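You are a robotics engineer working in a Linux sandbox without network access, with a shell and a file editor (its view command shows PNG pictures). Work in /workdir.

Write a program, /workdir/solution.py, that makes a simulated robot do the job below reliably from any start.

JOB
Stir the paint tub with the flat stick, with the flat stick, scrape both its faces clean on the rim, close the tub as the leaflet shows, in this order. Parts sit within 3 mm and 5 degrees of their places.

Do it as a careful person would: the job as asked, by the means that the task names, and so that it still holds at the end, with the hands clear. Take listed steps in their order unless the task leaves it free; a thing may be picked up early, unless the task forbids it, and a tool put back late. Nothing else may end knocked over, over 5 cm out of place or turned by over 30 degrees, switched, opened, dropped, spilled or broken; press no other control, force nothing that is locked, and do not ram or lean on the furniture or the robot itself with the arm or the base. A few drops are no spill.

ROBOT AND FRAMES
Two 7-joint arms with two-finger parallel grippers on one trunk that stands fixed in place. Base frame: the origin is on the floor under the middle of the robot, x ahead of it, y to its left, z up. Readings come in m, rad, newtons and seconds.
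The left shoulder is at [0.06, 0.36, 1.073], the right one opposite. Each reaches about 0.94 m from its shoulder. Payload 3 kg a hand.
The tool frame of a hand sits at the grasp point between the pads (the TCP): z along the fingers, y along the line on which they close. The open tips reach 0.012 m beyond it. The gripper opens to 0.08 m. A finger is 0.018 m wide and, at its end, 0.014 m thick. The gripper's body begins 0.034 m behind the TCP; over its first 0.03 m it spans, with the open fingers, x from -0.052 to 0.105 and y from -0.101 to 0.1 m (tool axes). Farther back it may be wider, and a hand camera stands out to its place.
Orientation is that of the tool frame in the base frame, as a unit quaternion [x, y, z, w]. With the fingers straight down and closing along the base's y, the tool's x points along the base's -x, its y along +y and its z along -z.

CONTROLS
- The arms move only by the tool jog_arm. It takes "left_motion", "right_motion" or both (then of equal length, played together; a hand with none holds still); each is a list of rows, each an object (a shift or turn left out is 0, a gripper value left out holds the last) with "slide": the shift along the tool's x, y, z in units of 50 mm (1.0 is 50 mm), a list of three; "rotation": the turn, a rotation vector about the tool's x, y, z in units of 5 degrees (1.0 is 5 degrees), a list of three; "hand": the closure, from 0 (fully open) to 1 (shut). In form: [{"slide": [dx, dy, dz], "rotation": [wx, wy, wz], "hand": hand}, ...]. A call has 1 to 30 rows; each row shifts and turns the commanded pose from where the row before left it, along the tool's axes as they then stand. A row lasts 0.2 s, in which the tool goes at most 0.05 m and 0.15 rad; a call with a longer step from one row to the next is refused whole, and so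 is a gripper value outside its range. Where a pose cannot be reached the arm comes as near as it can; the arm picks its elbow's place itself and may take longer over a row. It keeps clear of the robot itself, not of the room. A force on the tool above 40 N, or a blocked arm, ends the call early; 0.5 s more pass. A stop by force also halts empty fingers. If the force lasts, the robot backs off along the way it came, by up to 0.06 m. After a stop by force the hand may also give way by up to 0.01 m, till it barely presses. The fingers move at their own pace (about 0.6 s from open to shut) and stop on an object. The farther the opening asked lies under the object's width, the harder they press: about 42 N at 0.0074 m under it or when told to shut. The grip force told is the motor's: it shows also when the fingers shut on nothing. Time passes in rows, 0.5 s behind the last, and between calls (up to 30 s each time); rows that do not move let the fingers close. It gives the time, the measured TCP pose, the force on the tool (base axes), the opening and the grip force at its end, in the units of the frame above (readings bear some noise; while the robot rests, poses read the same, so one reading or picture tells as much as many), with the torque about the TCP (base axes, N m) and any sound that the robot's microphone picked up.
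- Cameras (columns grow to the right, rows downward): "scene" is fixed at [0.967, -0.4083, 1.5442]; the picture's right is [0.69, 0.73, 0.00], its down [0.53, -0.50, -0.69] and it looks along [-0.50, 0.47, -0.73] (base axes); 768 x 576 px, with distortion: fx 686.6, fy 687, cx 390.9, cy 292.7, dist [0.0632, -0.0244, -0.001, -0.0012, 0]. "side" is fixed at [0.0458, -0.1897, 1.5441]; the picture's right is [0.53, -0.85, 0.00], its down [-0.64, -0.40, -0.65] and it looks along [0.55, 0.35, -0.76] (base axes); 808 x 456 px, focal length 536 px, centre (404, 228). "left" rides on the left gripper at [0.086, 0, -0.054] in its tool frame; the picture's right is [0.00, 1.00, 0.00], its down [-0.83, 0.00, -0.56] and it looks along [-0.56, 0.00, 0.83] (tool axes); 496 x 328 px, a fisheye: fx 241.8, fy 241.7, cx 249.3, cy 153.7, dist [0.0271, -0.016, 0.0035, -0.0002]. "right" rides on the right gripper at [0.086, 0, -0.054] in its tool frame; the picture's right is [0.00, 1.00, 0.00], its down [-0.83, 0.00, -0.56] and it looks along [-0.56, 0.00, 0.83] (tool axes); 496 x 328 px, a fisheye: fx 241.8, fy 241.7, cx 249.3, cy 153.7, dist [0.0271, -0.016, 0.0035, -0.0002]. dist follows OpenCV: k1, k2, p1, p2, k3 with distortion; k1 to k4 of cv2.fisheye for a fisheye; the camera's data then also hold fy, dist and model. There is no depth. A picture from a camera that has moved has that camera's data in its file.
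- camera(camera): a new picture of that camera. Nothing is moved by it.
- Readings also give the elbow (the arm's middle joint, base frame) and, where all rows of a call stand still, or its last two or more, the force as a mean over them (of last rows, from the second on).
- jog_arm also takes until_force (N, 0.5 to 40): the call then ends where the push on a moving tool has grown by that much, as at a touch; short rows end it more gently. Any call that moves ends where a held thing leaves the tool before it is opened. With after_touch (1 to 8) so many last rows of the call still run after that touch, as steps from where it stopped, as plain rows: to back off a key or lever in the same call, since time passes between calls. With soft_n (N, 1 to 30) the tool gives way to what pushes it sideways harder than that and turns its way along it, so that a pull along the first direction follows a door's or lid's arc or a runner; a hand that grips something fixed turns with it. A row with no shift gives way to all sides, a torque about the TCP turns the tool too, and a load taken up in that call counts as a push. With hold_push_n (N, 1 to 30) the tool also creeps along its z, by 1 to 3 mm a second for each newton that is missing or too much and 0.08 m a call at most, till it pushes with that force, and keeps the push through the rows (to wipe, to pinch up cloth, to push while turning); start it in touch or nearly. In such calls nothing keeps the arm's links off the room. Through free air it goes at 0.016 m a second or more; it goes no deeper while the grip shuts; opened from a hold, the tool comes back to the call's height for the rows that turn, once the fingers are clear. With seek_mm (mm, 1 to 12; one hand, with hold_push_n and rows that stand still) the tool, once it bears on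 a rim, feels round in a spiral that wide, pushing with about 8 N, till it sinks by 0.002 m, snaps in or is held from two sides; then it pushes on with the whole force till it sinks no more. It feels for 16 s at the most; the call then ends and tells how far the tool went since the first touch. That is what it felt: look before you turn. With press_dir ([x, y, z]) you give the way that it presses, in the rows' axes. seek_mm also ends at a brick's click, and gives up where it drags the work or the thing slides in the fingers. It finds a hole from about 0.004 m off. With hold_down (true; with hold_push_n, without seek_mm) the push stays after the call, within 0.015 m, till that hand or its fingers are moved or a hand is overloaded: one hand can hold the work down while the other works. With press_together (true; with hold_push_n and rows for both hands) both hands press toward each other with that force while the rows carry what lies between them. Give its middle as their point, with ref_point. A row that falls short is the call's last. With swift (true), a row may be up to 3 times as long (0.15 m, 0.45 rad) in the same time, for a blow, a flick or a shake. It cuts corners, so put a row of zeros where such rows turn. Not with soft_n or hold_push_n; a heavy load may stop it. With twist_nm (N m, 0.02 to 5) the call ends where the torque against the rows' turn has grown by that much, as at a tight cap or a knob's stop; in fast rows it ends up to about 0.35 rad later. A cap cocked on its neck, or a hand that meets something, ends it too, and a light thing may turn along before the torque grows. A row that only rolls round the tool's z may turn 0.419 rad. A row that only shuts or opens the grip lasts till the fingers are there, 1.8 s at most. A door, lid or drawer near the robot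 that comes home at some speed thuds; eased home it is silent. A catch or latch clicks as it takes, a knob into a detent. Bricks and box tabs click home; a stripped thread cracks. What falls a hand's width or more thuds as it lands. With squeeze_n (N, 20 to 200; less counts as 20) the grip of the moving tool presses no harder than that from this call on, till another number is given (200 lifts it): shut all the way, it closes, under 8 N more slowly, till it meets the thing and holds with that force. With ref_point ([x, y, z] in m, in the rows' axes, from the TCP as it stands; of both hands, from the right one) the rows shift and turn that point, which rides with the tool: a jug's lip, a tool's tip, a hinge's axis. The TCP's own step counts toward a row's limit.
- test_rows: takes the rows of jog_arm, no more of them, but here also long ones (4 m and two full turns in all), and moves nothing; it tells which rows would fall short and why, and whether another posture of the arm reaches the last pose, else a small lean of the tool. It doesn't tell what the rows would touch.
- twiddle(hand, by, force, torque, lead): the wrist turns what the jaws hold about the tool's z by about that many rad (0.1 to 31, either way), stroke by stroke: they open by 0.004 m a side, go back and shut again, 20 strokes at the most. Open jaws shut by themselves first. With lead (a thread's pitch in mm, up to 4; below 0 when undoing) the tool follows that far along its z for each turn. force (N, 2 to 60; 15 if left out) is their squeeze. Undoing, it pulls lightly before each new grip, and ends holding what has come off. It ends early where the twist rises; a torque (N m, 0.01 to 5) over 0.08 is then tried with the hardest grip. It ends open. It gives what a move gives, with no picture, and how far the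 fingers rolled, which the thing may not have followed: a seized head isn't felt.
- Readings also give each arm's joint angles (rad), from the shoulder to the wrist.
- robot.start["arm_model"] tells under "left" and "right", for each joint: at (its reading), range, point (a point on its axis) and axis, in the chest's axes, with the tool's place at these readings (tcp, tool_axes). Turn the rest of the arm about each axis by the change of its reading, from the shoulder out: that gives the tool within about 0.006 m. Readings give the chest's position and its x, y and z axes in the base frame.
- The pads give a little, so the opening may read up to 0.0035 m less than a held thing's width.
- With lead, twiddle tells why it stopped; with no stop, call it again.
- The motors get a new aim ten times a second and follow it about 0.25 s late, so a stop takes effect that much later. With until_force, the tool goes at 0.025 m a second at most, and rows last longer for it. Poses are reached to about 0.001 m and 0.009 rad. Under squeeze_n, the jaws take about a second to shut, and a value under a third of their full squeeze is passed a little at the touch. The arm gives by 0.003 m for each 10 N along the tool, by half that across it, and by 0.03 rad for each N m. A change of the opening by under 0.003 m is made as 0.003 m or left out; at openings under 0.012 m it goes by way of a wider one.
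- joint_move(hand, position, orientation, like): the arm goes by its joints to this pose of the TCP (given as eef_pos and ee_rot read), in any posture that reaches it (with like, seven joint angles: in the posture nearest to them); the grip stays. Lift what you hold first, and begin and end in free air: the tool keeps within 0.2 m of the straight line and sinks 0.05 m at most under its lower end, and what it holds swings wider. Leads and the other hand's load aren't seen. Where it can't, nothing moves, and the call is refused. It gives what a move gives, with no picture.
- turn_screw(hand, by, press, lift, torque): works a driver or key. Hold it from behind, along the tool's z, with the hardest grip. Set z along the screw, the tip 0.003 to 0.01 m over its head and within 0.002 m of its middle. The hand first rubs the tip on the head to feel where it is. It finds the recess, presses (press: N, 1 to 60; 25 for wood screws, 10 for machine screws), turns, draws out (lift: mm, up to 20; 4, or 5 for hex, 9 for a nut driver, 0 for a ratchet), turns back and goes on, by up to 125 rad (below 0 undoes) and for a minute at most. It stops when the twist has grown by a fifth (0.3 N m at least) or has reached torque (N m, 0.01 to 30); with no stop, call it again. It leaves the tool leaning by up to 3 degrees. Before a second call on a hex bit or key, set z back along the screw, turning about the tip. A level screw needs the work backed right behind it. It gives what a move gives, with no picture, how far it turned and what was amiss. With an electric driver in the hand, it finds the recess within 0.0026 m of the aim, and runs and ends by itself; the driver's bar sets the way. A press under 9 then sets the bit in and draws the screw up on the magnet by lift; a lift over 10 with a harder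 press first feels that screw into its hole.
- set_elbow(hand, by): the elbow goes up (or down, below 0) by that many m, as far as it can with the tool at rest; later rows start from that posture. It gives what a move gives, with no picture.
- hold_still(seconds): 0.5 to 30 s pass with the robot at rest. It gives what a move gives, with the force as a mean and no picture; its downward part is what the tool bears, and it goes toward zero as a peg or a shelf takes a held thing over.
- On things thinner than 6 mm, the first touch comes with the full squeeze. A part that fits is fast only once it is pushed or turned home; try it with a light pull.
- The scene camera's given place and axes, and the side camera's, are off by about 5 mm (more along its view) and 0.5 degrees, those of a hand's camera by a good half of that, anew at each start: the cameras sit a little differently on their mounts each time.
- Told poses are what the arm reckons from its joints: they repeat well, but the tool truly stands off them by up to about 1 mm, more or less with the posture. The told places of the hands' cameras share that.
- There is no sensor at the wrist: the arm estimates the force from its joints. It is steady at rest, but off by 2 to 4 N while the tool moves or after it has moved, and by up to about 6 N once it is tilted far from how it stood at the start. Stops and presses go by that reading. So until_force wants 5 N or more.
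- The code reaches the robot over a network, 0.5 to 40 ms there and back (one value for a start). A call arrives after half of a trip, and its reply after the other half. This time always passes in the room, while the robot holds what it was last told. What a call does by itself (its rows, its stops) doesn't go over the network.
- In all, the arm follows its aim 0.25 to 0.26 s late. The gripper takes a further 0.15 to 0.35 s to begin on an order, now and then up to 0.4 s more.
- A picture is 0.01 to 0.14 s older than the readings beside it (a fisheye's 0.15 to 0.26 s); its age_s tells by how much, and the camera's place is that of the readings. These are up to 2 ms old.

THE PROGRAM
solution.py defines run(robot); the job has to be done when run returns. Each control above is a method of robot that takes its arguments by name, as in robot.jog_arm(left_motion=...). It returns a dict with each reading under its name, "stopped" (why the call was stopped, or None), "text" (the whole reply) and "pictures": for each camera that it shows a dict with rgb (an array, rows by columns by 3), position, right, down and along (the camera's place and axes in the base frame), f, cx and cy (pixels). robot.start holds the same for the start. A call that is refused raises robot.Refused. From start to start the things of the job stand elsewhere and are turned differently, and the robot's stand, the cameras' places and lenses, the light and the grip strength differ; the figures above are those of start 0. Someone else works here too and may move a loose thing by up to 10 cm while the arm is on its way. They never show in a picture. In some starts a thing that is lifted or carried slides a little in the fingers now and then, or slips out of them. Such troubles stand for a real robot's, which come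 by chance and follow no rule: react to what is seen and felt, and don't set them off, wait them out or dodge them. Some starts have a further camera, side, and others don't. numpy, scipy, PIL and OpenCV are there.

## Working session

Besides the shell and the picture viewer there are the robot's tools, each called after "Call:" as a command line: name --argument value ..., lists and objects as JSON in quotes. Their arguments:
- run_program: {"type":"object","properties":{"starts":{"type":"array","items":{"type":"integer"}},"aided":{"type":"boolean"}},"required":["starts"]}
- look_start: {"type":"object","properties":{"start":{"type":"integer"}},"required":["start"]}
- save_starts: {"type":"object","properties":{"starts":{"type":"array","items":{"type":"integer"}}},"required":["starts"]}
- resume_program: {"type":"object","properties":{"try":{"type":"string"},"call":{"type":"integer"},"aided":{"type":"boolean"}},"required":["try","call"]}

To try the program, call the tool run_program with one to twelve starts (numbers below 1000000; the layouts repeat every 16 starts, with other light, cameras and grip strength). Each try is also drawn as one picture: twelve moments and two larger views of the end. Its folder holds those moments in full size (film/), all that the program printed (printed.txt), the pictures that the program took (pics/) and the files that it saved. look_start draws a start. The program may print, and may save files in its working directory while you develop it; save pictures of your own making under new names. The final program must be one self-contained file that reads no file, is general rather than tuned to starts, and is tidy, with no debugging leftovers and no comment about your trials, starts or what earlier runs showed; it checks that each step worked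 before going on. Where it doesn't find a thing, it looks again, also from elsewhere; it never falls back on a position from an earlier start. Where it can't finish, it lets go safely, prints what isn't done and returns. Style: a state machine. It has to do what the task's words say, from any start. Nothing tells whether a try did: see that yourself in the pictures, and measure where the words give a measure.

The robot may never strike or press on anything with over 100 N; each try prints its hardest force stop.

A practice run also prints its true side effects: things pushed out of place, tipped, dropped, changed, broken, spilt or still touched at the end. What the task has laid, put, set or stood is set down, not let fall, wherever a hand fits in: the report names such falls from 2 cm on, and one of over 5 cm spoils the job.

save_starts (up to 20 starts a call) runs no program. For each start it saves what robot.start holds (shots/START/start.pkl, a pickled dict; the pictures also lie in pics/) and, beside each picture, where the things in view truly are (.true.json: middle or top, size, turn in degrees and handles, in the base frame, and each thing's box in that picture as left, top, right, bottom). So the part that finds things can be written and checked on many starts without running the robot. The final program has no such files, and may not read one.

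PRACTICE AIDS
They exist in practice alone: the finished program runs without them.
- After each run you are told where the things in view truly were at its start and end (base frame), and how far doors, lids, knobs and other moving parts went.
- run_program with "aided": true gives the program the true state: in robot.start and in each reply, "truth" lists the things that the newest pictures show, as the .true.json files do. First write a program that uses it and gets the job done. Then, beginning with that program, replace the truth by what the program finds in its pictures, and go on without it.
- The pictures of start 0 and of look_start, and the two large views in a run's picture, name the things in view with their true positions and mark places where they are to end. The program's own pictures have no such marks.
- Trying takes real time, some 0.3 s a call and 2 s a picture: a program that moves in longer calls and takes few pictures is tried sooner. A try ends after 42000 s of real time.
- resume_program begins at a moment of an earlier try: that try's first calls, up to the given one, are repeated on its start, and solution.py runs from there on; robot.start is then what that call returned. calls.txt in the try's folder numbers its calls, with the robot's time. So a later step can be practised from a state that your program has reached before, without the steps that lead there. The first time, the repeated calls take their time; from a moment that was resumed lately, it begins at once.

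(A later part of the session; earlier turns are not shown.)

```bash
cd /workdir && cat dev/aid.py dev/x7.py dev/common.py dev/mk.sh dev/last.sh dev/mont.py
```

```text
np.set_printoptions(precision=4,suppress=True,linewidth=200)
NAMES={'flat stick':'stick','paint tub':'tub','purple ring':'ring','sieve':'sieve','tub lid':'lid','spout':'spout','spout cap':'cap','yellow ring':'yellow ring','green ring':'green ring','drip glass':'glass'}
def true_pose(t):
    c=np.array(t['centre']); yaw=t['yaw']*DEG; tilt=t['tilt']*DEG
    if t['name']=='flat stick':
        u=-heading(yaw)*math.cos(tilt)+Z*math.sin(tilt)
        return frame(c-0.1*u,u,-heading(yaw))
    if t['name']=='leaflet':
        R=rot(Z*yaw); return pose(np.array([c[0],c[1],TABLE])-R[:,1]*0.0965,R)
    u=heading(yaw)*math.sin(tilt)+Z*math.cos(tilt)
    return frame(c-u*t['size'][2]/2,u)
def absorb(world,rep):
    for t in rep['truth']:
        if t['name']=='leaflet':
            if t['centre'][0]<0.9: world.leaflet=true_pose(t)
        elif t['name'] in NAMES: world.things[NAMES[t['name']]]=true_pose(t)
def setup(robot):
    w=World(); rd=dict(robot.start)
    if 'arm_model' not in robot.start: robot.start['arm_model']=ARM_MODEL
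    L=Hand(robot,'left',w,rd); R=Hand(robot,'right',w,rd); L.other=R; R.other=L
    absorb(w,robot.start)
    return w,L,R
def st(h,tag=''):
    l=h.readings; k=h.side
    print(tag,'t',l['time_s'],'p',h.pose[:3,3],'F',l[k+'_force'],'M',l[k+'_moment'],'w',h.width,'g',l[k+'_grasp_force'],'stop',l['stopped'], [x for x in l['text'].split('\n') if not x.startswith(('left_','right_','time_s','chest','left joints','right joints'))])
def tr(robot,*names,cam='scene'):
    rep=robot.camera(camera=cam)
    for t in rep['truth']:
        if NAMES.get(t['name']) in names: print('     TRUE',t['name'],t['centre'],t['yaw'],t['tilt'],t['foot_top_z'])
    return rep
MOUNT=frame([0.086,0,-0.054],np.array([-0.56,0,0.83]),np.array([-0.83,0,-0.56]))
def observe(h,target,dist,az,el):
    d=heading(az*DEG)*math.cos(el*DEG)+Z*math.sin(el*DEG)
    best=None
    for roll in (0,180,90,-90):
        C=frame(np.array(target)+d*dist,-d,Z)@spin(Z*roll*DEG); T=C@inv(MOUNT)
        if h.world.gap(place_balls(T,np.vstack([HAND_BALLS,finger_balls(h.opening)])))<0.015: continue
        q,room=h.follow(T[None,None])
        if room[0]>0:
            h.travel(T,q[0]); return h.look()
    print('no view',target,dist,az,el)
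ARM_MODEL= {'left': {'at': [0.06929, -0.33144, 0.11711, 2.3651, 0.04259, 1.10444, 0.16109], 'range': [[-2.86234, 2.86234], [-1.72788, 1.72788], [-2.86234, 2.86234], [0.10472, 3.03687], [-2.86234, 2.86234], [-0.57596, 3.12414], [-3.64774, 2.07694]], 'point': [[0.06, 0.36, 0.0], [0.06, 0.36, 0.0], [-0.0426, 0.3671, 0.2988], [0.0341, 0.3521, 0.3255], [0.4088, 0.2877, 0.2271], [0.4088, 0.2877, 0.2271], [0.4958, 0.2736, 0.1202]], 'axis': [[0.0, 0.0, -1.0], [0.0692, 0.9976, 0.0], [0.3246, -0.0225, -0.9456], [0.1789, 0.9831, 0.038], [-0.8824, 0.1433, 0.4482], [0.1603, 0.9871, 0.0], [-0.0015, 0.0003, 1.0]], 'slides': [False, False, False, False, False, False, False], 'tcp': [0.496, 0.2736, 0.0202], 'tool_axes': [[-1.0, -0.0001, -0.0015], [-0.0001, 1.0, -0.0003], [0.0015, -0.0003, -1.0]]}, 'right': {'at': [0.25936, -0.05009, 0.08936, 1.9703, 0.00471, 1.22086, 0.34697], 'range': [[-2.86234, 2.86234], [-1.72788, 1.72788], [-2.86234, 2.86234], [0.10472, 3.03687], [-2.86234, 2.86234], [-0.57596, 3.12414], [-3.64774, 2.07694]], 'point': [[0.06, -0.36, 0.0], [0.06, -0.36, 0.0], [0.0447, -0.3641, 0.3156], [0.1221, -0.3359, 0.3197], [0.4879, -0.2033, 0.2657], [0.4879, -0.2033, 0.2657], [0.5707, -0.1734, 0.1588]], 'axis': [[0.0, 0.0, 1.0], [-0.2564, 0.9666, 0.0], [-0.0485, -0.0129, 0.9987], [-0.3415, 0.9399, -0.0045], [0.8836, 0.3194, -0.3424], [-0.3399, 0.9405, 0.0], [0.0003, 0.0002, -1.0]], 'slides': [False, False, False, False, False, False, False], 'tcp': [0.5707, -0.1733, 0.0588], 'tool_axes': [[-1.0, 0.0001, -0.0003], [0.0001, 1.0, 0.0002], [0.0003, 0.0002, -1.0]]}}
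GRIP_H={'lid':0.027,'ring':0.0132,'sieve':0.034,'spout':0.0135,'cap':0.0145}
DIA={'lid':0.035,'ring':0.048,'sieve':0.03,'spout':0.041,'cap':0.017}
SEAT={'lid':0.818,'ring':0.8285,'sieve':0.837,'spout':0.847,'cap':0.883}
def grasp(P,name,lean,phi,opening):
    G=P@spin(Z*phi)@frame(GRIP_H[name]*Z,-Z,Y)@spin(Y*lean)
    low=World.gap_to_table(place_balls(G,finger_balls(opening)))
    up=Z-G[:3,1]*G[2,1]
    if low<0.0015 and up[2]>0.5: G=shifted(G,up/up[2]*(0.0015-low))
    return G
def pick(robot,w,hands,name,leans):
    P=w.things[name]; opening=DIA[name]+0.02; best=None
    phis=np.arange(0,360,10)*DEG
    if abs(P[2,2])<0.9:
        P=frame(P[:3,3],P[:3,2],unit(np.cross(Z,P[:3,2]))); phis=np.array([0,10,-10,180,170,190])*DEG
    Gs=np.array([grasp(P,name,l*DEG,f,opening) for l in leans for f in phis]); lc=np.repeat(np.arange(len(leans))*0.2,len(phis))
    ways=np.stack([Gs@pose([0,0,-0.05]),Gs,shifted(Gs,0.07*Z)],1)
    for h in hands:
        cost,q=h.rate(ways,opening,(name,)); cost=cost+lc+3*np.abs(Gs[:,2,1]); i=cost.argmin()
        if best is None or cost[i]<best[0]: best=(cost[i],h,ways[i],q[i],leans[i//len(phis)])
    cost,h,way,q,lean=best; print('PICK',name,h.side,cost,lean)
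    h.other.park(); h.jaws(opening); h.travel(way[0],q); h.look(); h.glide(way[1],step=0.012); h.settle(way[1]); h.look(); h.jaws(0); st(h,'grip'); h.look()
    h.load=name; h.in_hand=inv(way[1])@P; del w.things[name]
    h.glide(way[2]); h.look(); tr(robot,name)
    return h
def hover(robot,w,h,name,off=(0,0),above=0.03):
    c=w.things['tub'][:3,3]
    Ts=np.array([pose([c[0]+off[0],c[1]+off[1],SEAT[name]],rot(Z*a*DEG))@inv(h.in_hand) for a in range(0,360,10)])
    ways=np.stack([shifted(Ts,0.07*Z),Ts,Ts@pose([0,0,-0.05])],1)
    cost,q=h.rate(ways,DIA[name]+0.012,('lid','ring','sieve','spout','tub')); i=cost.argmin(); print('PLACE',name,cost[i],i*10)
    h.travel(ways[i,0],q[i]); h.look(); T=shifted(Ts[i],above*Z); h.glide(T); h.settle(T); h.look(); tr(robot,name,'tub')
    return Ts[i]
def down(h,T,extra=0.003,force=6):
    h.F0=h.read('force'); h.send([shifted(T,-extra*Z)],0.003,until_force=force); h.readings['stopped']=bool(h.readings['stopped']); h.readings['text']=h.readings['text'].replace('stopped','\nleft_'); st(h,'touch'); print('    above seat',h.pose[:3,3]-T[:3,3],'F0',h.F0)
def push(h,T,robot,name):
    for k in range(10):
        r=h.send([shifted(h.aim,-0.003*Z)],0.0015); st(h,'push'); print('    above seat',h.pose[:3,3]-T[:3,3], 'rot',rotvec(h.pose[:3,:3]@T[:3,:3].T)/DEG); tr(robot,name)
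        if 'heard' in r['text'] or h.read('force')[2]-h.F0[2]>28: break
    h.look()
    h.send([shifted(h.pose,-0.001*Z)],0.004); st(h,'unload')
def release(robot,w,h,name):
    h.jaws(DIA[name]+0.012); h.glide(h.pose@pose([0,0,-0.05])); h.load=None; h.look(); absorb(w,tr(robot,name,'tub','lid'))
def run(robot):
    w,L,R=setup(robot)
    for name,leans,above in (('lid',[0,-10,10],0.02),('ring',[0,-10,10,-20,20],0.04),('sieve',[0,-10,10,-20,20],0.035),('spout',[-45,-50,-55,-60],0.03),('cap',[-50,-55,-60,-70],0.025)):
        h=pick(robot,w,(R,L),name,leans); T=hover(robot,w,h,name,above=above); down(h,T); h.look(); tr(robot,name,'tub')
        if name in('lid','spout','cap'):
            push(h,T,robot,name)
        release(robot,w,h,name)
import sys,pickle,glob,json,os,time
for f in sorted(glob.glob('/workdir/src/[0-9]*.py')): exec(compile(open(f).read(),f,'exec'))
def start(i): return pickle.load(open(f'/workdir/shots/{i}/start.pkl','rb'))
def true(i):
    d={}
    for f in glob.glob(f'/workdir/shots/{i}/pics/*.true.json'):
        for t in json.load(open(f))['things']: d[t['name']]=t
    return d
def loadpic(f):
    j=json.load(open(f[:-4]+'.json')); j['rgb']=cv2.imread(f)[:,:,::-1]; return j
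def bgr(v): return np.ascontiguousarray(np.clip(v.rgb[:,:,::-1],0,255)).astype(np.uint8)
np.set_printoptions(precision=4,suppress=True,linewidth=200)
#!/bin/bash
# usage: mk.sh exp.py  -> solution.py = library + aids + experiment
cd /workdir; cat src/[0-7]*.py dev/aid.py "$@" > solution.py
#!/bin/bash
cut -c1-190 $(ls -d /workdir/runs/* | tail -1)/printed.txt | sed 's/ stop None//; s/M \[[^]]*\] //' | head -${1:-90}
import sys,cv2,numpy as np,os
out=sys.argv[1]; cols=int(sys.argv[2]); sc=float(sys.argv[3]); fs=sys.argv[4:]
ims=[]
for f in fs:
    im=cv2.imread(f); im=cv2.resize(im,None,fx=sc,fy=sc,interpolation=cv2.INTER_CUBIC if sc>1 else cv2.INTER_AREA)
    cv2.putText(im,os.path.basename(f)[:-4],(5,18),0,0.55,(0,255,0),1); ims.append(im)
h=max(i.shape[0] for i in ims); w=max(i.shape[1] for i in ims)
rows=(len(ims)+cols-1)//cols
M=np.zeros((rows*h,cols*w,3),np.uint8)
for k,im in enumerate(ims): M[k//cols*h:k//cols*h+im.shape[0],k%cols*w:k%cols*w+im.shape[1]]=im
cv2.imwrite(out,M)
```

```bash
cd /workdir && cat dev/x3.py dev/x5.py; cat my/truth.txt
```

```text
def run(robot):
    w,L,R=setup(robot)
    R.park(); st(R,'park'); print(R.joints)
    S=w.things['stick']; c=w.things['tub'][:3,3]
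    G=S@pose([0,0,0.182])@spin(Y*math.pi)     # tool in world
    way=np.array([G@pose([0,0,-0.06]),G,G@pose([0,0,-0.11])])
    q,room=L.follow(way[None]); print(q,room)
    L.jaws(0.04); L.travel(way[0],q[0]); st(L,'hover'); print(L.joints,q[0]); L.look()
    L.glide(G); print('err',apart(L.pose,G)); L.settle(G); print('err',apart(L.pose,G)); L.look()
    L.jaws(0); st(L,'grip'); L.look()
    L.load='stick'; L.in_hand=inv(G)@S; del w.things['stick']
    L.glide(way[2]); st(L,'out'); L.look(); tr(robot,'stick','glass')
    def at(x,y,z): return frame([c[0]+x,c[1]+y,z+0.182],-Z,Y)
    L.glide(at(0,0,0.86)); st(L,'over'); L.look(); tr(robot,'stick')
    observe(R,[c[0],c[1],0.84],0.25,-90,35)
    L.glide(at(0,0,0.756),step=0.015); st(L,'in'); L.look(); R.look(); tr(robot,'stick','tub')
    r=0.026
    for k in range(6):
        L.glide(*[at(r*math.cos(a),r*math.sin(a),0.756) for a in np.linspace(0,4*math.pi,29)],step=0.03); st(L,'stir'); L.look(); R.look(); tr(robot,'stick','tub')
    L.glide(at(0,0,0.756),at(0,0,0.81),step=0.015); L.look(); R.look()
def run(robot):
    robot.start.update(robot.hold_still(seconds=0.5))
    w,L,R=setup(robot); absorb(w,robot.camera(camera='scene'))
    c=np.array([0.51,0.018,0]); L.opening=0
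    def at(y,s,lean,yaw=0):
        u=rot(X*lean*DEG)@Z
        return frame(np.array([c[0],c[1]+y,0.826])+u*(0.182-s),-u,Y)@spin(Z*yaw*DEG)
    def show():
        L.glide(at(-0.02,-0.01,0)); R.look(); L.glide(at(-0.02,-0.01,0,90),at(-0.02,-0.01,0,179),turn=0.14); R.look(); L.glide(at(-0.02,-0.01,0,90),at(-0.02,-0.01,0),turn=0.14)
    show()
    L.glide(at(0.0,0.02,0),at(0.038,0.04,-35),at(0.04,0.088,-35),step=0.015)
    for y in (0.044,0.046,0.048):
        L.glide(at(y,0.088,-35),step=0.015); L.call('hold_still',seconds=1); st(L,'y %.3f'%y); tr(robot,'stick','tub')
    for s in (0.06,0.03,0.005):
        L.glide(at(0.048,s,-35),step=0.006); st(L,'s %.3f'%s); tr(robot,'stick','tub')
    L.glide(at(0.048,-0.004,-35),step=0.006); show()
    L.glide(at(0,0.07,0),step=0.015); L.call('hold_still',seconds=2)
    r=0.026
    L.glide(*[shifted(at(0,0.07,0),r*heading(a)) for a in np.linspace(0,4*math.pi,29)],at(0,0.07,0),step=0.03)
    show()
drip glass
   0 [0.685, 0.072, 0.79] [0.048, 0.048, 0.1] 10.0 0 [0.74, 0.84] 
   1 [0.61, 0.14, 0.79] [0.048, 0.048, 0.1] 1.0 0 [0.74, 0.84] 
   3 [0.672, 0.007, 0.79] [0.048, 0.048, 0.1] -32.0 0 [0.74, 0.84] 
   4 [0.793, 0.104, 0.79] [0.048, 0.048, 0.1] 1.0 0 [0.74, 0.84] 
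   5 [0.646, -0.062, 0.79] [0.048, 0.048, 0.1] -3.0 0 [0.74, 0.84] 
   6 [0.787, 0.049, 0.79] [0.048, 0.048, 0.1] 6.0 0 [0.74, 0.84] 
   7 [0.68, 0.054, 0.79] [0.048, 0.048, 0.1] 29.0 0 [0.74, 0.84] 
   8 [0.781, 0.212, 0.79] [0.048, 0.048, 0.1] 20.0 0 [0.74, 0.84] 
   9 [0.667, 0.109, 0.79] [0.048, 0.048, 0.1] -15.0 0 [0.74, 0.84] 
   10 [0.648, 0.177, 0.79] [0.048, 0.048, 0.1] -37.0 0 [0.74, 0.84] 
   11 [0.694, 0.089, 0.79] [0.048, 0.048, 0.1] 26.0 0 [0.74, 0.84] 
   12 [0.531, 0.138, 0.79] [0.048, 0.048, 0.1] 1.0 0 [0.74, 0.84] 
   14 [0.785, -0.031, 0.79] [0.048, 0.048, 0.1] -16.0 0 [0.74, 0.84] 
   15 [0.77, 0.043, 0.79] [0.048, 0.048, 0.1] -10.0 0 [0.74, 0.84] 
flat stick
   0 [0.682, 0.089, 0.849] [0.2, 0.025, 0.002] -80.0 76 [0.752, 0.946] 
   1 [0.61, 0.157, 0.849] [0.2, 0.025, 0.002] -89.0 76 [0.752, 0.946] 
   2 [0.797, 0.105, 0.849] [0.2, 0.025, 0.002] -73.0 76 [0.752, 0.946] 
   3 [0.681, 0.022, 0.849] [0.2, 0.025, 0.002] -122.0 76 [0.752, 0.946] 
   4 [0.793, 0.121, 0.849] [0.2, 0.025, 0.002] -89.0 76 [0.752, 0.946] 
   5 [0.647, -0.044, 0.849] [0.2, 0.025, 0.002] -93.0 76 [0.752, 0.946] 
   6 [0.785, 0.066, 0.849] [0.2, 0.025, 0.002] -84.0 76 [0.752, 0.946] 
   7 [0.672, 0.07, 0.849] [0.2, 0.025, 0.002] -61.0 76 [0.752, 0.946] 
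   8 [0.775, 0.229, 0.849] [0.2, 0.025, 0.002] -70.0 76 [0.752, 0.946] 
   9 [0.671, 0.126, 0.849] [0.2, 0.025, 0.002] -105.0 76 [0.752, 0.946] 
   10 [0.658, 0.191, 0.849] [0.2, 0.025, 0.002] -127.0 76 [0.752, 0.946] 
   11 [0.687, 0.104, 0.849] [0.2, 0.025, 0.002] -64.0 76 [0.752, 0.946] 
   12 [0.531, 0.155, 0.849] [0.2, 0.025, 0.002] -89.0 76 [0.752, 0.946] 
   13 [0.832, 0.144, 0.849] [0.2, 0.025, 0.002] -123.0 76 [0.752, 0.946] 
   14 [0.789, -0.014, 0.849] [0.2, 0.025, 0.002] -106.0 76 [0.752, 0.946] 
   15 [0.773, 0.061, 0.849] [0.2, 0.025, 0.002] -100.0 76 [0.752, 0.946] 
green ring
   0 [0.335, 0.053, 0.746] [0.048, 0.048, 0.013] 0.0 0 [0.74, 0.753] 
   2 [0.435, 0.103, 0.746] [0.048, 0.048, 0.013] 0.0 0 [0.74, 0.753] 
   4 [0.385, 0.153, 0.746] [0.048, 0.048, 0.013] 0.0 0 [0.74, 0.753] 
   6 [0.385, 0.053, 0.746] [0.048, 0.048, 0.013] 0.0 0 [0.74, 0.753] 
   7 [0.335, 0.153, 0.746] [0.048, 0.048, 0.013] 0.0 0 [0.74, 0.753] 
   8 [0.435, 0.153, 0.746] [0.048, 0.048, 0.013] 0.0 0 [0.74, 0.753] 
   14 [0.385, 0.053, 0.746] [0.048, 0.048, 0.013] 0.0 0 [0.74, 0.753] 
leaflet
   0 [0.516, 0.347, 0.873] [0.42, 0.193, 0.265] -9.0 0 [0.74, 1.005] 
   1 [0.451, 0.318, 0.873] [0.42, 0.193, 0.265] 5.0 0 [0.74, 1.005] 
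   2 [0.674, 0.381, 0.873] [0.42, 0.193, 0.265] 12.0 0 [0.74, 1.005] 
   3 [0.458, 0.345, 0.873] [0.42, 0.193, 0.265] -5.0 0 [0.74, 1.005] 
   4 [0.591, 0.434, 0.873] [0.42, 0.193, 0.265] 1.0 0 [0.74, 1.005] 
   5 [0.558, 0.335, 0.873] [0.42, 0.193, 0.265] 15.0 0 [0.74, 1.005] 
   6 [0.564, 0.309, 0.873] [0.42, 0.193, 0.265] 2.0 0 [0.74, 1.005] 
   7 [0.563, 0.429, 0.873] [0.42, 0.193, 0.265] 2.0 0 [0.74, 1.005] 
   8 [0.662, 0.435, 0.873] [0.42, 0.193, 0.265] 12.0 0 [0.74, 1.005] 
   9 [0.57, 0.342, 0.873] [0.42, 0.193, 0.265] -9.0 0 [0.74, 1.005] 
   10 [0.542, 0.373, 0.873] [0.42, 0.193, 0.265] 1.0 0 [0.74, 1.005] 
   11 [0.484, 0.329, 0.873] [0.42, 0.193, 0.265] 7.0 0 [0.74, 1.005] 
   12 [0.496, 0.338, 0.873] [0.42, 0.193, 0.265] 6.0 0 [0.74, 1.005] 
   13 [0.663, 0.347, 0.873] [0.42, 0.193, 0.265] 6.0 0 [0.74, 1.005] 
   14 [0.65, 0.322, 0.873] [0.42, 0.193, 0.265] 2.0 0 [0.74, 1.005] 
   15 [0.656, 0.319, 0.873] [0.42, 0.193, 0.265] 5.0 0 [0.74, 1.005] 
paint tub
   0 [0.56, 0.018, 0.786] [0.1, 0.1, 0.08] 0.0 0 [0.746, 0.826] 
   1 [0.51, 0.018, 0.786] [0.1, 0.1, 0.08] 0.0 0 [0.746, 0.826] 
   2 [0.66, 0.068, 0.786] [0.1, 0.1, 0.08] 0.0 0 [0.746, 0.826] 
   3 [0.51, 0.018, 0.786] [0.1, 0.1, 0.08] 0.0 0 [0.746, 0.826] 
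   4 [0.61, 0.118, 0.786] [0.1, 0.1, 0.08] 0.0 0 [0.746, 0.826] 
   5 [0.51, 0.018, 0.786] [0.1, 0.1, 0.08] 0.0 0 [0.746, 0.826] 
   6 [0.61, 0.018, 0.786] [0.1, 0.1, 0.08] 0.0 0 [0.746, 0.826] 
   7 [0.56, 0.118, 0.786] [0.1, 0.1, 0.08] 0.0 0 [0.746, 0.826] 
   8 [0.66, 0.118, 0.786] [0.1, 0.1, 0.08] 0.0 0 [0.746, 0.826] 
   9 [0.51, 0.018, 0.786] [0.1, 0.1, 0.08] 0.0 0 [0.746, 0.826] 
   10 [0.56, 0.068, 0.786] [0.1, 0.1, 0.08] 0.0 0 [0.746, 0.826] 
   11 [0.51, 0.018, 0.786] [0.1, 0.1, 0.08] 0.0 0 [0.746, 0.826] 
   12 [0.51, 0.018, 0.786] [0.1, 0.1, 0.08] 0.0 0 [0.746, 0.826] 
   13 [0.66, 0.068, 0.786] [0.1, 0.1, 0.08] 0.0 0 [0.746, 0.826] 
   14 [0.61, 0.018, 0.786] [0.1, 0.1, 0.08] 0.0 0 [0.746, 0.826] 
   15 [0.61, 0.018, 0.786] [0.1, 0.1, 0.08] 0.0 0 [0.746, 0.826] 
purple ring
   0 [0.409, 0.037, 0.746] [0.048, 0.048, 0.013] 7.0 0 [0.74, 0.753] 
   1 [0.426, 0.146, 0.746] [0.048, 0.048, 0.013] 44.0 0 [0.74, 0.753] 
   2 [0.779, -0.059, 0.746] [0.048, 0.048, 0.013] 153.0 0 [0.74, 0.753] 
   3 [0.617, 0.128, 0.746] [0.048, 0.048, 0.013] 34.0 0 [0.74, 0.753] 
   4 [0.549, 0.231, 0.746] [0.048, 0.048, 0.013] 130.0 0 [0.74, 0.753] 
   5 [0.389, -0.043, 0.746] [0.048, 0.048, 0.013] 96.0 0 [0.74, 0.753] 
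   6 [0.473, 0.012, 0.746] [0.048, 0.048, 0.013] -171.0 0 [0.74, 0.753] 
   7 [0.469, 0.233, 0.746] [0.048, 0.048, 0.013] 56.0 0 [0.74, 0.753] 
   8 [0.562, 0.223, 0.746] [0.048, 0.048, 0.013] 123.0 0 [0.74, 0.753] 
   9 [0.57, 0.148, 0.746] [0.048, 0.048, 0.013] -111.0 0 [0.74, 0.753] 
   10 [0.38, -0.001, 0.746] [0.048, 0.048, 0.013] -44.0 0 [0.74, 0.753] 
   11 [0.301, -0.042, 0.746] [0.048, 0.048, 0.013] -152.0 0 [0.74, 0.753] 
   12 [0.402, 0.149, 0.746] [0.048, 0.048, 0.013] 20.0 0 [0.74, 0.753] 
   13 [0.554, 0.121, 0.746] [0.048, 0.048, 0.013] -108.0 0 [0.74, 0.753] 
   14 [0.609, -0.091, 0.746] [0.048, 0.048, 0.013] -41.0 0 [0.74, 0.753] 
   15 [0.676, -0.119, 0.746] [0.048, 0.048, 0.013] -98.0 0 [0.74, 0.753] 
sieve
   0 [0.513, 0.142, 0.755] [0.03, 0.03, 0.03] -89.0 0 [0.74, 0.77] 
   1 [0.66, -0.087, 0.755] [0.03, 0.03, 0.03] -91.0 0 [0.74, 0.77] 
   2 [0.667, -0.057, 0.755] [0.03, 0.03, 0.03] -94.0 0 [0.74, 0.77] 
   3 [0.808, 0.065, 0.755] [0.03, 0.03, 0.03] -97.0 0 [0.74, 0.77] 
   4 [0.615, 0.002, 0.755] [0.03, 0.03, 0.03] -155.0 0 [0.74, 0.77] 
   5 [0.735, 0.012, 0.755] [0.03, 0.03, 0.03] 51.0 0 [0.74, 0.77] 
   6 [0.549, 0.163, 0.755] [0.03, 0.03, 0.03] -96.0 0 [0.74, 0.77] 
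   7 [0.568, 0.242, 0.755] [0.03, 0.03, 0.03] 176.0 0 [0.74, 0.77] 
   8 [0.817, 0.046, 0.755] [0.03, 0.03, 0.03] -10.0 0 [0.74, 0.77] 
   9 [0.466, 0.178, 0.755] [0.03, 0.03, 0.03] 77.0 0 [0.74, 0.77] 
   10 [0.855, -0.011, 0.755] [0.03, 0.03, 0.03] -138.0 0 [0.74, 0.77] 
   11 [0.77, 0.108, 0.755] [0.03, 0.03, 0.03] 110.0 0 [0.74, 0.77] 
   12 [0.405, 0.037, 0.755] [0.03, 0.03, 0.03] -106.0 0 [0.74, 0.77] 
   13 [0.736, -0.098, 0.755] [0.03, 0.03, 0.03] -30.0 0 [0.74, 0.77] 
   14 [0.54, 0.14, 0.755] [0.03, 0.03, 0.03] -167.0 0 [0.74, 0.77] 
   15 [0.504, 0.026, 0.755] [0.03, 0.03, 0.03] -6.0 0 [0.74, 0.77] 
spout
   0 [0.774, -0.023, 0.76] [0.041, 0.041, 0.051] -125.0 90 [0.74, 0.781] 
   1 [0.807, -0.066, 0.76] [0.041, 0.041, 0.051] 177.0 90 [0.74, 0.781] 
   2 [0.511, 0.087, 0.76] [0.041, 0.041, 0.051] 61.0 90 [0.74, 0.781] 
   3 [0.543, -0.126, 0.76] [0.041, 0.041, 0.051] 156.0 90 [0.74, 0.781] 
   4 [0.81, 0.01, 0.76] [0.041, 0.041, 0.051] -135.0 90 [0.74, 0.781] 
   5 [0.816, -0.049, 0.76] [0.041, 0.041, 0.051] -123.0 90 [0.74, 0.781] 
   6 [0.778, -0.113, 0.76] [0.041, 0.041, 0.051] 31.0 90 [0.74, 0.781] 
   7 [0.641, 0.248, 0.76] [0.041, 0.041, 0.051] -46.0 90 [0.74, 0.781] 
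   8 [0.695, 0.206, 0.76] [0.041, 0.041, 0.051] -159.0 90 [0.74, 0.781] 
   9 [0.707, -0.015, 0.76] [0.041, 0.041, 0.051] -72.0 90 [0.74, 0.781] 
   10 [0.738, -0.067, 0.76] [0.041, 0.041, 0.051] 26.0 90 [0.74, 0.781] 
   11 [0.559, 0.124, 0.756] [0.041, 0.041, 0.051] 87.0 121 [0.723, 0.789] 
   12 [0.78, 0.045, 0.76] [0.041, 0.041, 0.051] -32.0 90 [0.74, 0.781] 
   13 [0.842, 0.02, 0.76] [0.041, 0.041, 0.051] 36.0 90 [0.74, 0.781] 
   14 [0.704, -0.089, 0.76] [0.041, 0.041, 0.051] -75.0 90 [0.74, 0.781] 
   15 [0.656, 0.142, 0.76] [0.041, 0.041, 0.051] -153.0 90 [0.74, 0.781] 
spout cap
   0 [0.708, -0.084, 0.748] [0.017, 0.017, 0.021] 80.0 90 [0.74, 0.757] 
   1 [0.773, 0.062, 0.748] [0.017, 0.017, 0.021] 60.0 90 [0.74, 0.757] 
   2 [0.545, 0.163, 0.748] [0.017, 0.017, 0.021] -99.0 90 [0.74, 0.757] 
   3 [0.729, -0.057, 0.748] [0.017, 0.017, 0.021] -135.0 90 [0.74, 0.757] 
   4 [0.575, -0.062, 0.748] [0.017, 0.017, 0.021] -178.0 90 [0.74, 0.757] 
   5 [0.428, 0.114, 0.748] [0.017, 0.017, 0.021] 17.0 90 [0.74, 0.757] 
   6 [0.775, 0.164, 0.748] [0.017, 0.017, 0.021] 142.0 90 [0.74, 0.757] 
   7 [0.575, -0.042, 0.748] [0.017, 0.017, 0.021] -149.0 90 [0.74, 0.757] 
   8 [0.698, -0.044, 0.748] [0.017, 0.017, 0.021] 19.0 90 [0.74, 0.757] 
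   9 [0.65, -0.033, 0.748] [0.017, 0.017, 0.021] 78.0 90 [0.74, 0.757] 
   10 [0.515, 0.2, 0.748] [0.017, 0.017, 0.021] -147.0 90 [0.74, 0.757] 
   11 [0.622, 0.101, 0.748] [0.017, 0.017, 0.021] 54.0 90 [0.74, 0.757] 
   12 [0.69, 0.062, 0.748] [0.017, 0.017, 0.021] -165.0 90 [0.74, 0.757] 
   13 [0.733, 0.163, 0.748] [0.017, 0.017, 0.021] -138.0 90 [0.74, 0.757] 
   14 [0.541, -0.109, 0.748] [0.017, 0.017, 0.021] -155.0 90 [0.74, 0.757] 
   15 [0.532, 0.128, 0.748] [0.017, 0.017, 0.021] 121.0 90 [0.74, 0.757] 
tub lid
   0 [0.416, -0.095, 0.76] [0.109, 0.109, 0.041] 171.0 0 [0.74, 0.781] 
   1 [0.349, -0.099, 0.76] [0.109, 0.109, 0.041] -83.0 0 [0.74, 0.781] 
   2 [0.466, -0.066, 0.76] [0.109, 0.109, 0.041] 112.0 0 [0.74, 0.781] 
   3 [0.342, -0.081, 0.76] [0.109, 0.109, 0.041] 127.0 0 [0.74, 0.781] 
   4 [0.415, -0.008, 0.76] [0.109, 0.109, 0.041] -122.0 0 [0.74, 0.781] 
   5 [0.529, -0.123, 0.76] [0.109, 0.109, 0.041] 87.0 0 [0.74, 0.781] 
   6 [0.563, -0.122, 0.76] [0.109, 0.109, 0.041] -63.0 0 [0.74, 0.781] 
   7 [0.42, 0.04, 0.76] [0.109, 0.109, 0.041] 0.0 0 [0.74, 0.781] 
   8 [0.565, -0.058, 0.76] [0.109, 0.109, 0.041] 39.0 0 [0.74, 0.781] 
   9 [0.48, -0.134, 0.76] [0.109, 0.109, 0.041] 92.0 0 [0.74, 0.781] 
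   10 [0.547, -0.081, 0.76] [0.109, 0.109, 0.041] -16.0 0 [0.74, 0.781] 
   11 [0.658, -0.124, 0.76] [0.109, 0.109, 0.041] 82.0 0 [0.74, 0.781] 
   12 [0.305, -0.044, 0.76] [0.109, 0.109, 0.041] -1.0 0 [0.74, 0.781] 
   13 [0.497, -0.074, 0.76] [0.109, 0.109, 0.041] 130.0 0 [0.74, 0.781] 
   14 [0.429, -0.098, 0.76] [0.109, 0.109, 0.041] 145.0 0 [0.74, 0.781] 
   15 [0.425, -0.095, 0.76] [0.109, 0.109, 0.041] -127.0 0 [0.74, 0.781] 
yellow ring
   0 [0.375, 0.133, 0.746] [0.048, 0.048, 0.013] 0.0 0 [0.74, 0.753] 
   1 [0.325, 0.133, 0.746] [0.048, 0.048, 0.013] 0.0 0 [0.74, 0.753] 
   2 [0.475, 0.183, 0.746] [0.048, 0.048, 0.013] 0.0 0 [0.74, 0.753] 
   4 [0.425, 0.233, 0.746] [0.048, 0.048, 0.013] 0.0 0 [0.74, 0.753] 
   6 [0.425, 0.133, 0.746] [0.048, 0.048, 0.013] 0.0 0 [0.74, 0.753] 
   7 [0.375, 0.233, 0.746] [0.048, 0.048, 0.013] 0.0 0 [0.74, 0.753] 
   8 [0.475, 0.233, 0.746] [0.048, 0.048, 0.013] 0.0 0 [0.74, 0.753] 
   9 [0.325, 0.133, 0.746] [0.048, 0.048, 0.013] 0.0 0 [0.74, 0.753] 
   10 [0.375, 0.183, 0.746] [0.048, 0.048, 0.013] 0.0 0 [0.74, 0.753] 
   11 [0.325, 0.133, 0.746] [0.048, 0.048, 0.013] 0.0 0 [0.74, 0.753] 
   12 [0.325, 0.133, 0.746] [0.048, 0.048, 0.013] 0.0 0 [0.74, 0.753] 
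   13 [0.475, 0.183, 0.746] [0.048, 0.048, 0.013] 0.0 0 [0.74, 0.753] 
   14 [0.425, 0.133, 0.746] [0.048, 0.048, 0.013] 0.0 0 [0.74, 0.753] 
   15 [0.425, 0.133, 0.746] [0.048, 0.048, 0.013] 0.0 0 [0.74, 0.753] 
0 [0.4972, 0.2825, 1.1007] [0.4827, -0.2064, 1.0654] [0.0, -0.0, 1.073] [ 0.967  -0.4083  1.5442] [ 0.0458 -0.1897  1.5441] 241.8 (328, 496, 3)
1 [0.529, 0.2706, 1.0885] [0.5533, -0.2015, 1.1557] [0.0, 0.0001, 1.0729] [ 1.061  -0.3999  1.5209] [ 1.618  -0.8094  1.8539] 241.8 (328, 496, 3)
2 [0.5006, 0.2724, 1.1166] [0.5813, -0.2108, 1.1146] [-0.0001, 0.0, 1.0731] [ 1.1953 -0.237   1.5302] [ 1.6975 -0.4502  2.0449] 241.8 (328, 496, 3)
3 [0.5366, 0.2767, 1.1417] [0.6219, -0.2366, 1.1214] [-0.0, -0.0, 1.0729] [ 1.0986 -0.3317  1.5544] [-0.1459 -0.2752  1.9248] 241.8 (328, 496, 3)
4 [0.4904, 0.2255, 1.0658] [0.5057, -0.1649, 1.1393] [-0.0001, 0.0, 1.073] [ 0.9485 -0.3234  1.5729] [-0.0605 -0.2146  1.3536] 241.8 (328, 496, 3)
5 [0.597, 0.2927, 1.1465] [0.4619, -0.2518, 1.0924] [0.0, -0.0001, 1.073] [ 1.3427e+00 -4.0000e-04  1.3766e+00] [ 0.1111 -0.504   1.3764] 241.8 (328, 496, 3)
6 [0.56, 0.2411, 1.0566] [0.6262, -0.3034, 1.0889] [-0.0001, 0.0, 1.0729] [ 1.226  -0.3168  1.4181] [ 1.841  -0.5728  1.7706] 241.8 (328, 496, 3)
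7 [0.4459, 0.3701, 1.0666] [0.5658, -0.1387, 1.0979] [-0.0001, 0.0, 1.0727] [ 1.0289 -0.2985  1.4199] [-0.0115 -0.2066  1.4199] 241.8 (328, 496, 3)
8 [0.4761, 0.3337, 1.0667] [0.5284, -0.089, 1.1123] [0.0001, 0.0001, 1.0729] [1.2893 0.0585 1.4633] [ 1.7528 -0.4165  1.9468] 241.8 (328, 496, 3)
9 [0.4961, 0.2735, 1.0933] [0.5707, -0.1733, 1.1319] [0.0001, -0.0002, 1.073] [ 1.1353 -0.3358  1.3801] [ 0.115  -0.1015  1.5808] 241.8 (328, 496, 3)
10 [0.556, 0.2423, 1.1264] [0.6136, -0.139, 1.1011] [0.0, 0.0002, 1.0729] [ 1.3617 -0.4122  1.7864] [ 0.1161 -0.1784  1.6091] 241.8 (328, 496, 3)
11 [0.5416, 0.2816, 1.0665] [0.5327, -0.182, 1.098] [-0.0001, -0.0001, 1.073] [ 0.9931 -0.1636  1.5378] [ 0.0123 -0.1921  1.473 ] 241.8 (328, 496, 3)
12 [0.4896, 0.2761, 1.0859] [0.5786, -0.1284, 1.1359] [-0.0001, 0.0001, 1.0731] [ 1.326  -0.418   1.6474] [1.0257 0.4161 1.4329] 241.8 (328, 496, 3)
13 [0.4752, 0.2722, 1.1626] [0.6546, -0.1593, 1.0852] [-0.0001, -0.0, 1.073] [ 1.1527 -0.2439  1.6163] [ 0.1443 -0.2482  1.6162] 241.8 (328, 496, 3)
14 [0.5769, 0.1875, 1.114] [0.5163, -0.2254, 1.0572] [-0.0, 0.0001, 1.0731] [ 1.2023 -0.3743  1.4038] [ 1.7508 -0.658   1.8296] 241.8 (328, 496, 3)
15 [0.6263, 0.295, 1.1073] [0.6067, -0.2721, 1.159] [-0.0001, 0.0001, 1.0729] [-0.0919 -0.7473  1.5181] [ 1.16   -0.1896  1.4826] 241.8 (328, 496, 3)
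```

View /workdir/start0/pics/000_scene.png

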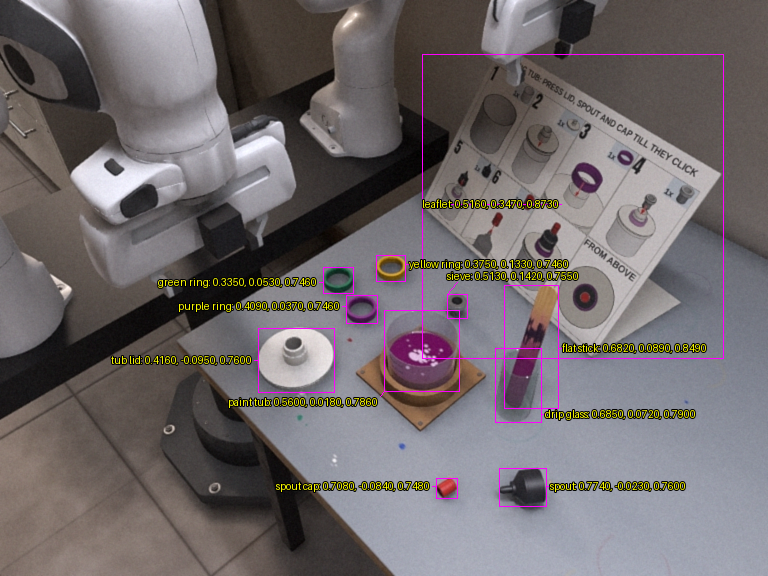

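```bash
cd /workdir && ls runs runs/014_start0/pics | head -120; python3 dev/mont.py my/m.png 4 1 $(ls runs/014_start0/pics/*.png | grep -v scene | head -16)
```

```text
runs:
002_start11
003_start6
004_start6
005_start9
006_start9
007_start9
008_start9
009_start1
010_start9
011_start9
012_start9
013_start9
014_start0

runs/014_start0/pics:
000_left.json
000_left.png
000_right.json
000_right.png
000_scene.json
000_scene.png
000_side.json
000_side.png
004_right.json
004_right.png
007_right.json
007_right.png
009_right.json
009_right.png
011_right.json
011_right.png
012_scene.json
012_scene.png
015_right.json
015_right.png
017_right.json
017_right.png
018_scene.json
018_scene.png
020_right.json
020_right.png
021_scene.json
021_scene.png
023_scene.json
023_scene.png
025_scene.json
025_scene.png
027_scene.json
027_scene.png
029_scene.json
029_scene.png
030_right.json
030_right.png
034_right.json
034_right.png
035_scene.json
035_scene.png
040_right.json
040_right.png
043_right.json
043_right.png
045_right.json
045_right.png
047_right.json
047_right.png
048_scene.json
048_scene.png
051_right.json
051_right.png
053_right.json
053_right.png
054_scene.json
054_scene.png
056_right.json
056_right.png
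057_scene.json
057_scene.png
060_right.json
060_right.png
061_scene.json
061_scene.png
065_right.json
065_right.png
070_right.json
070_right.png
072_right.json
072_right.png
074_right.json
074_right.png
075_scene.json
075_scene.png
078_right.json
078_right.png
080_right.json
080_right.png
081_scene.json
081_scene.png
083_right.json
083_right.png
084_scene.json
084_scene.png
087_right.json
087_right.png
088_scene.json
088_scene.png
094_right.json
094_right.png
096_right.json
096_right.png
098_right.json
098_right.png
100_right.json
100_right.png
101_scene.json
101_scene.png
105_right.json
105_right.png
110_right.json
110_right.png
```

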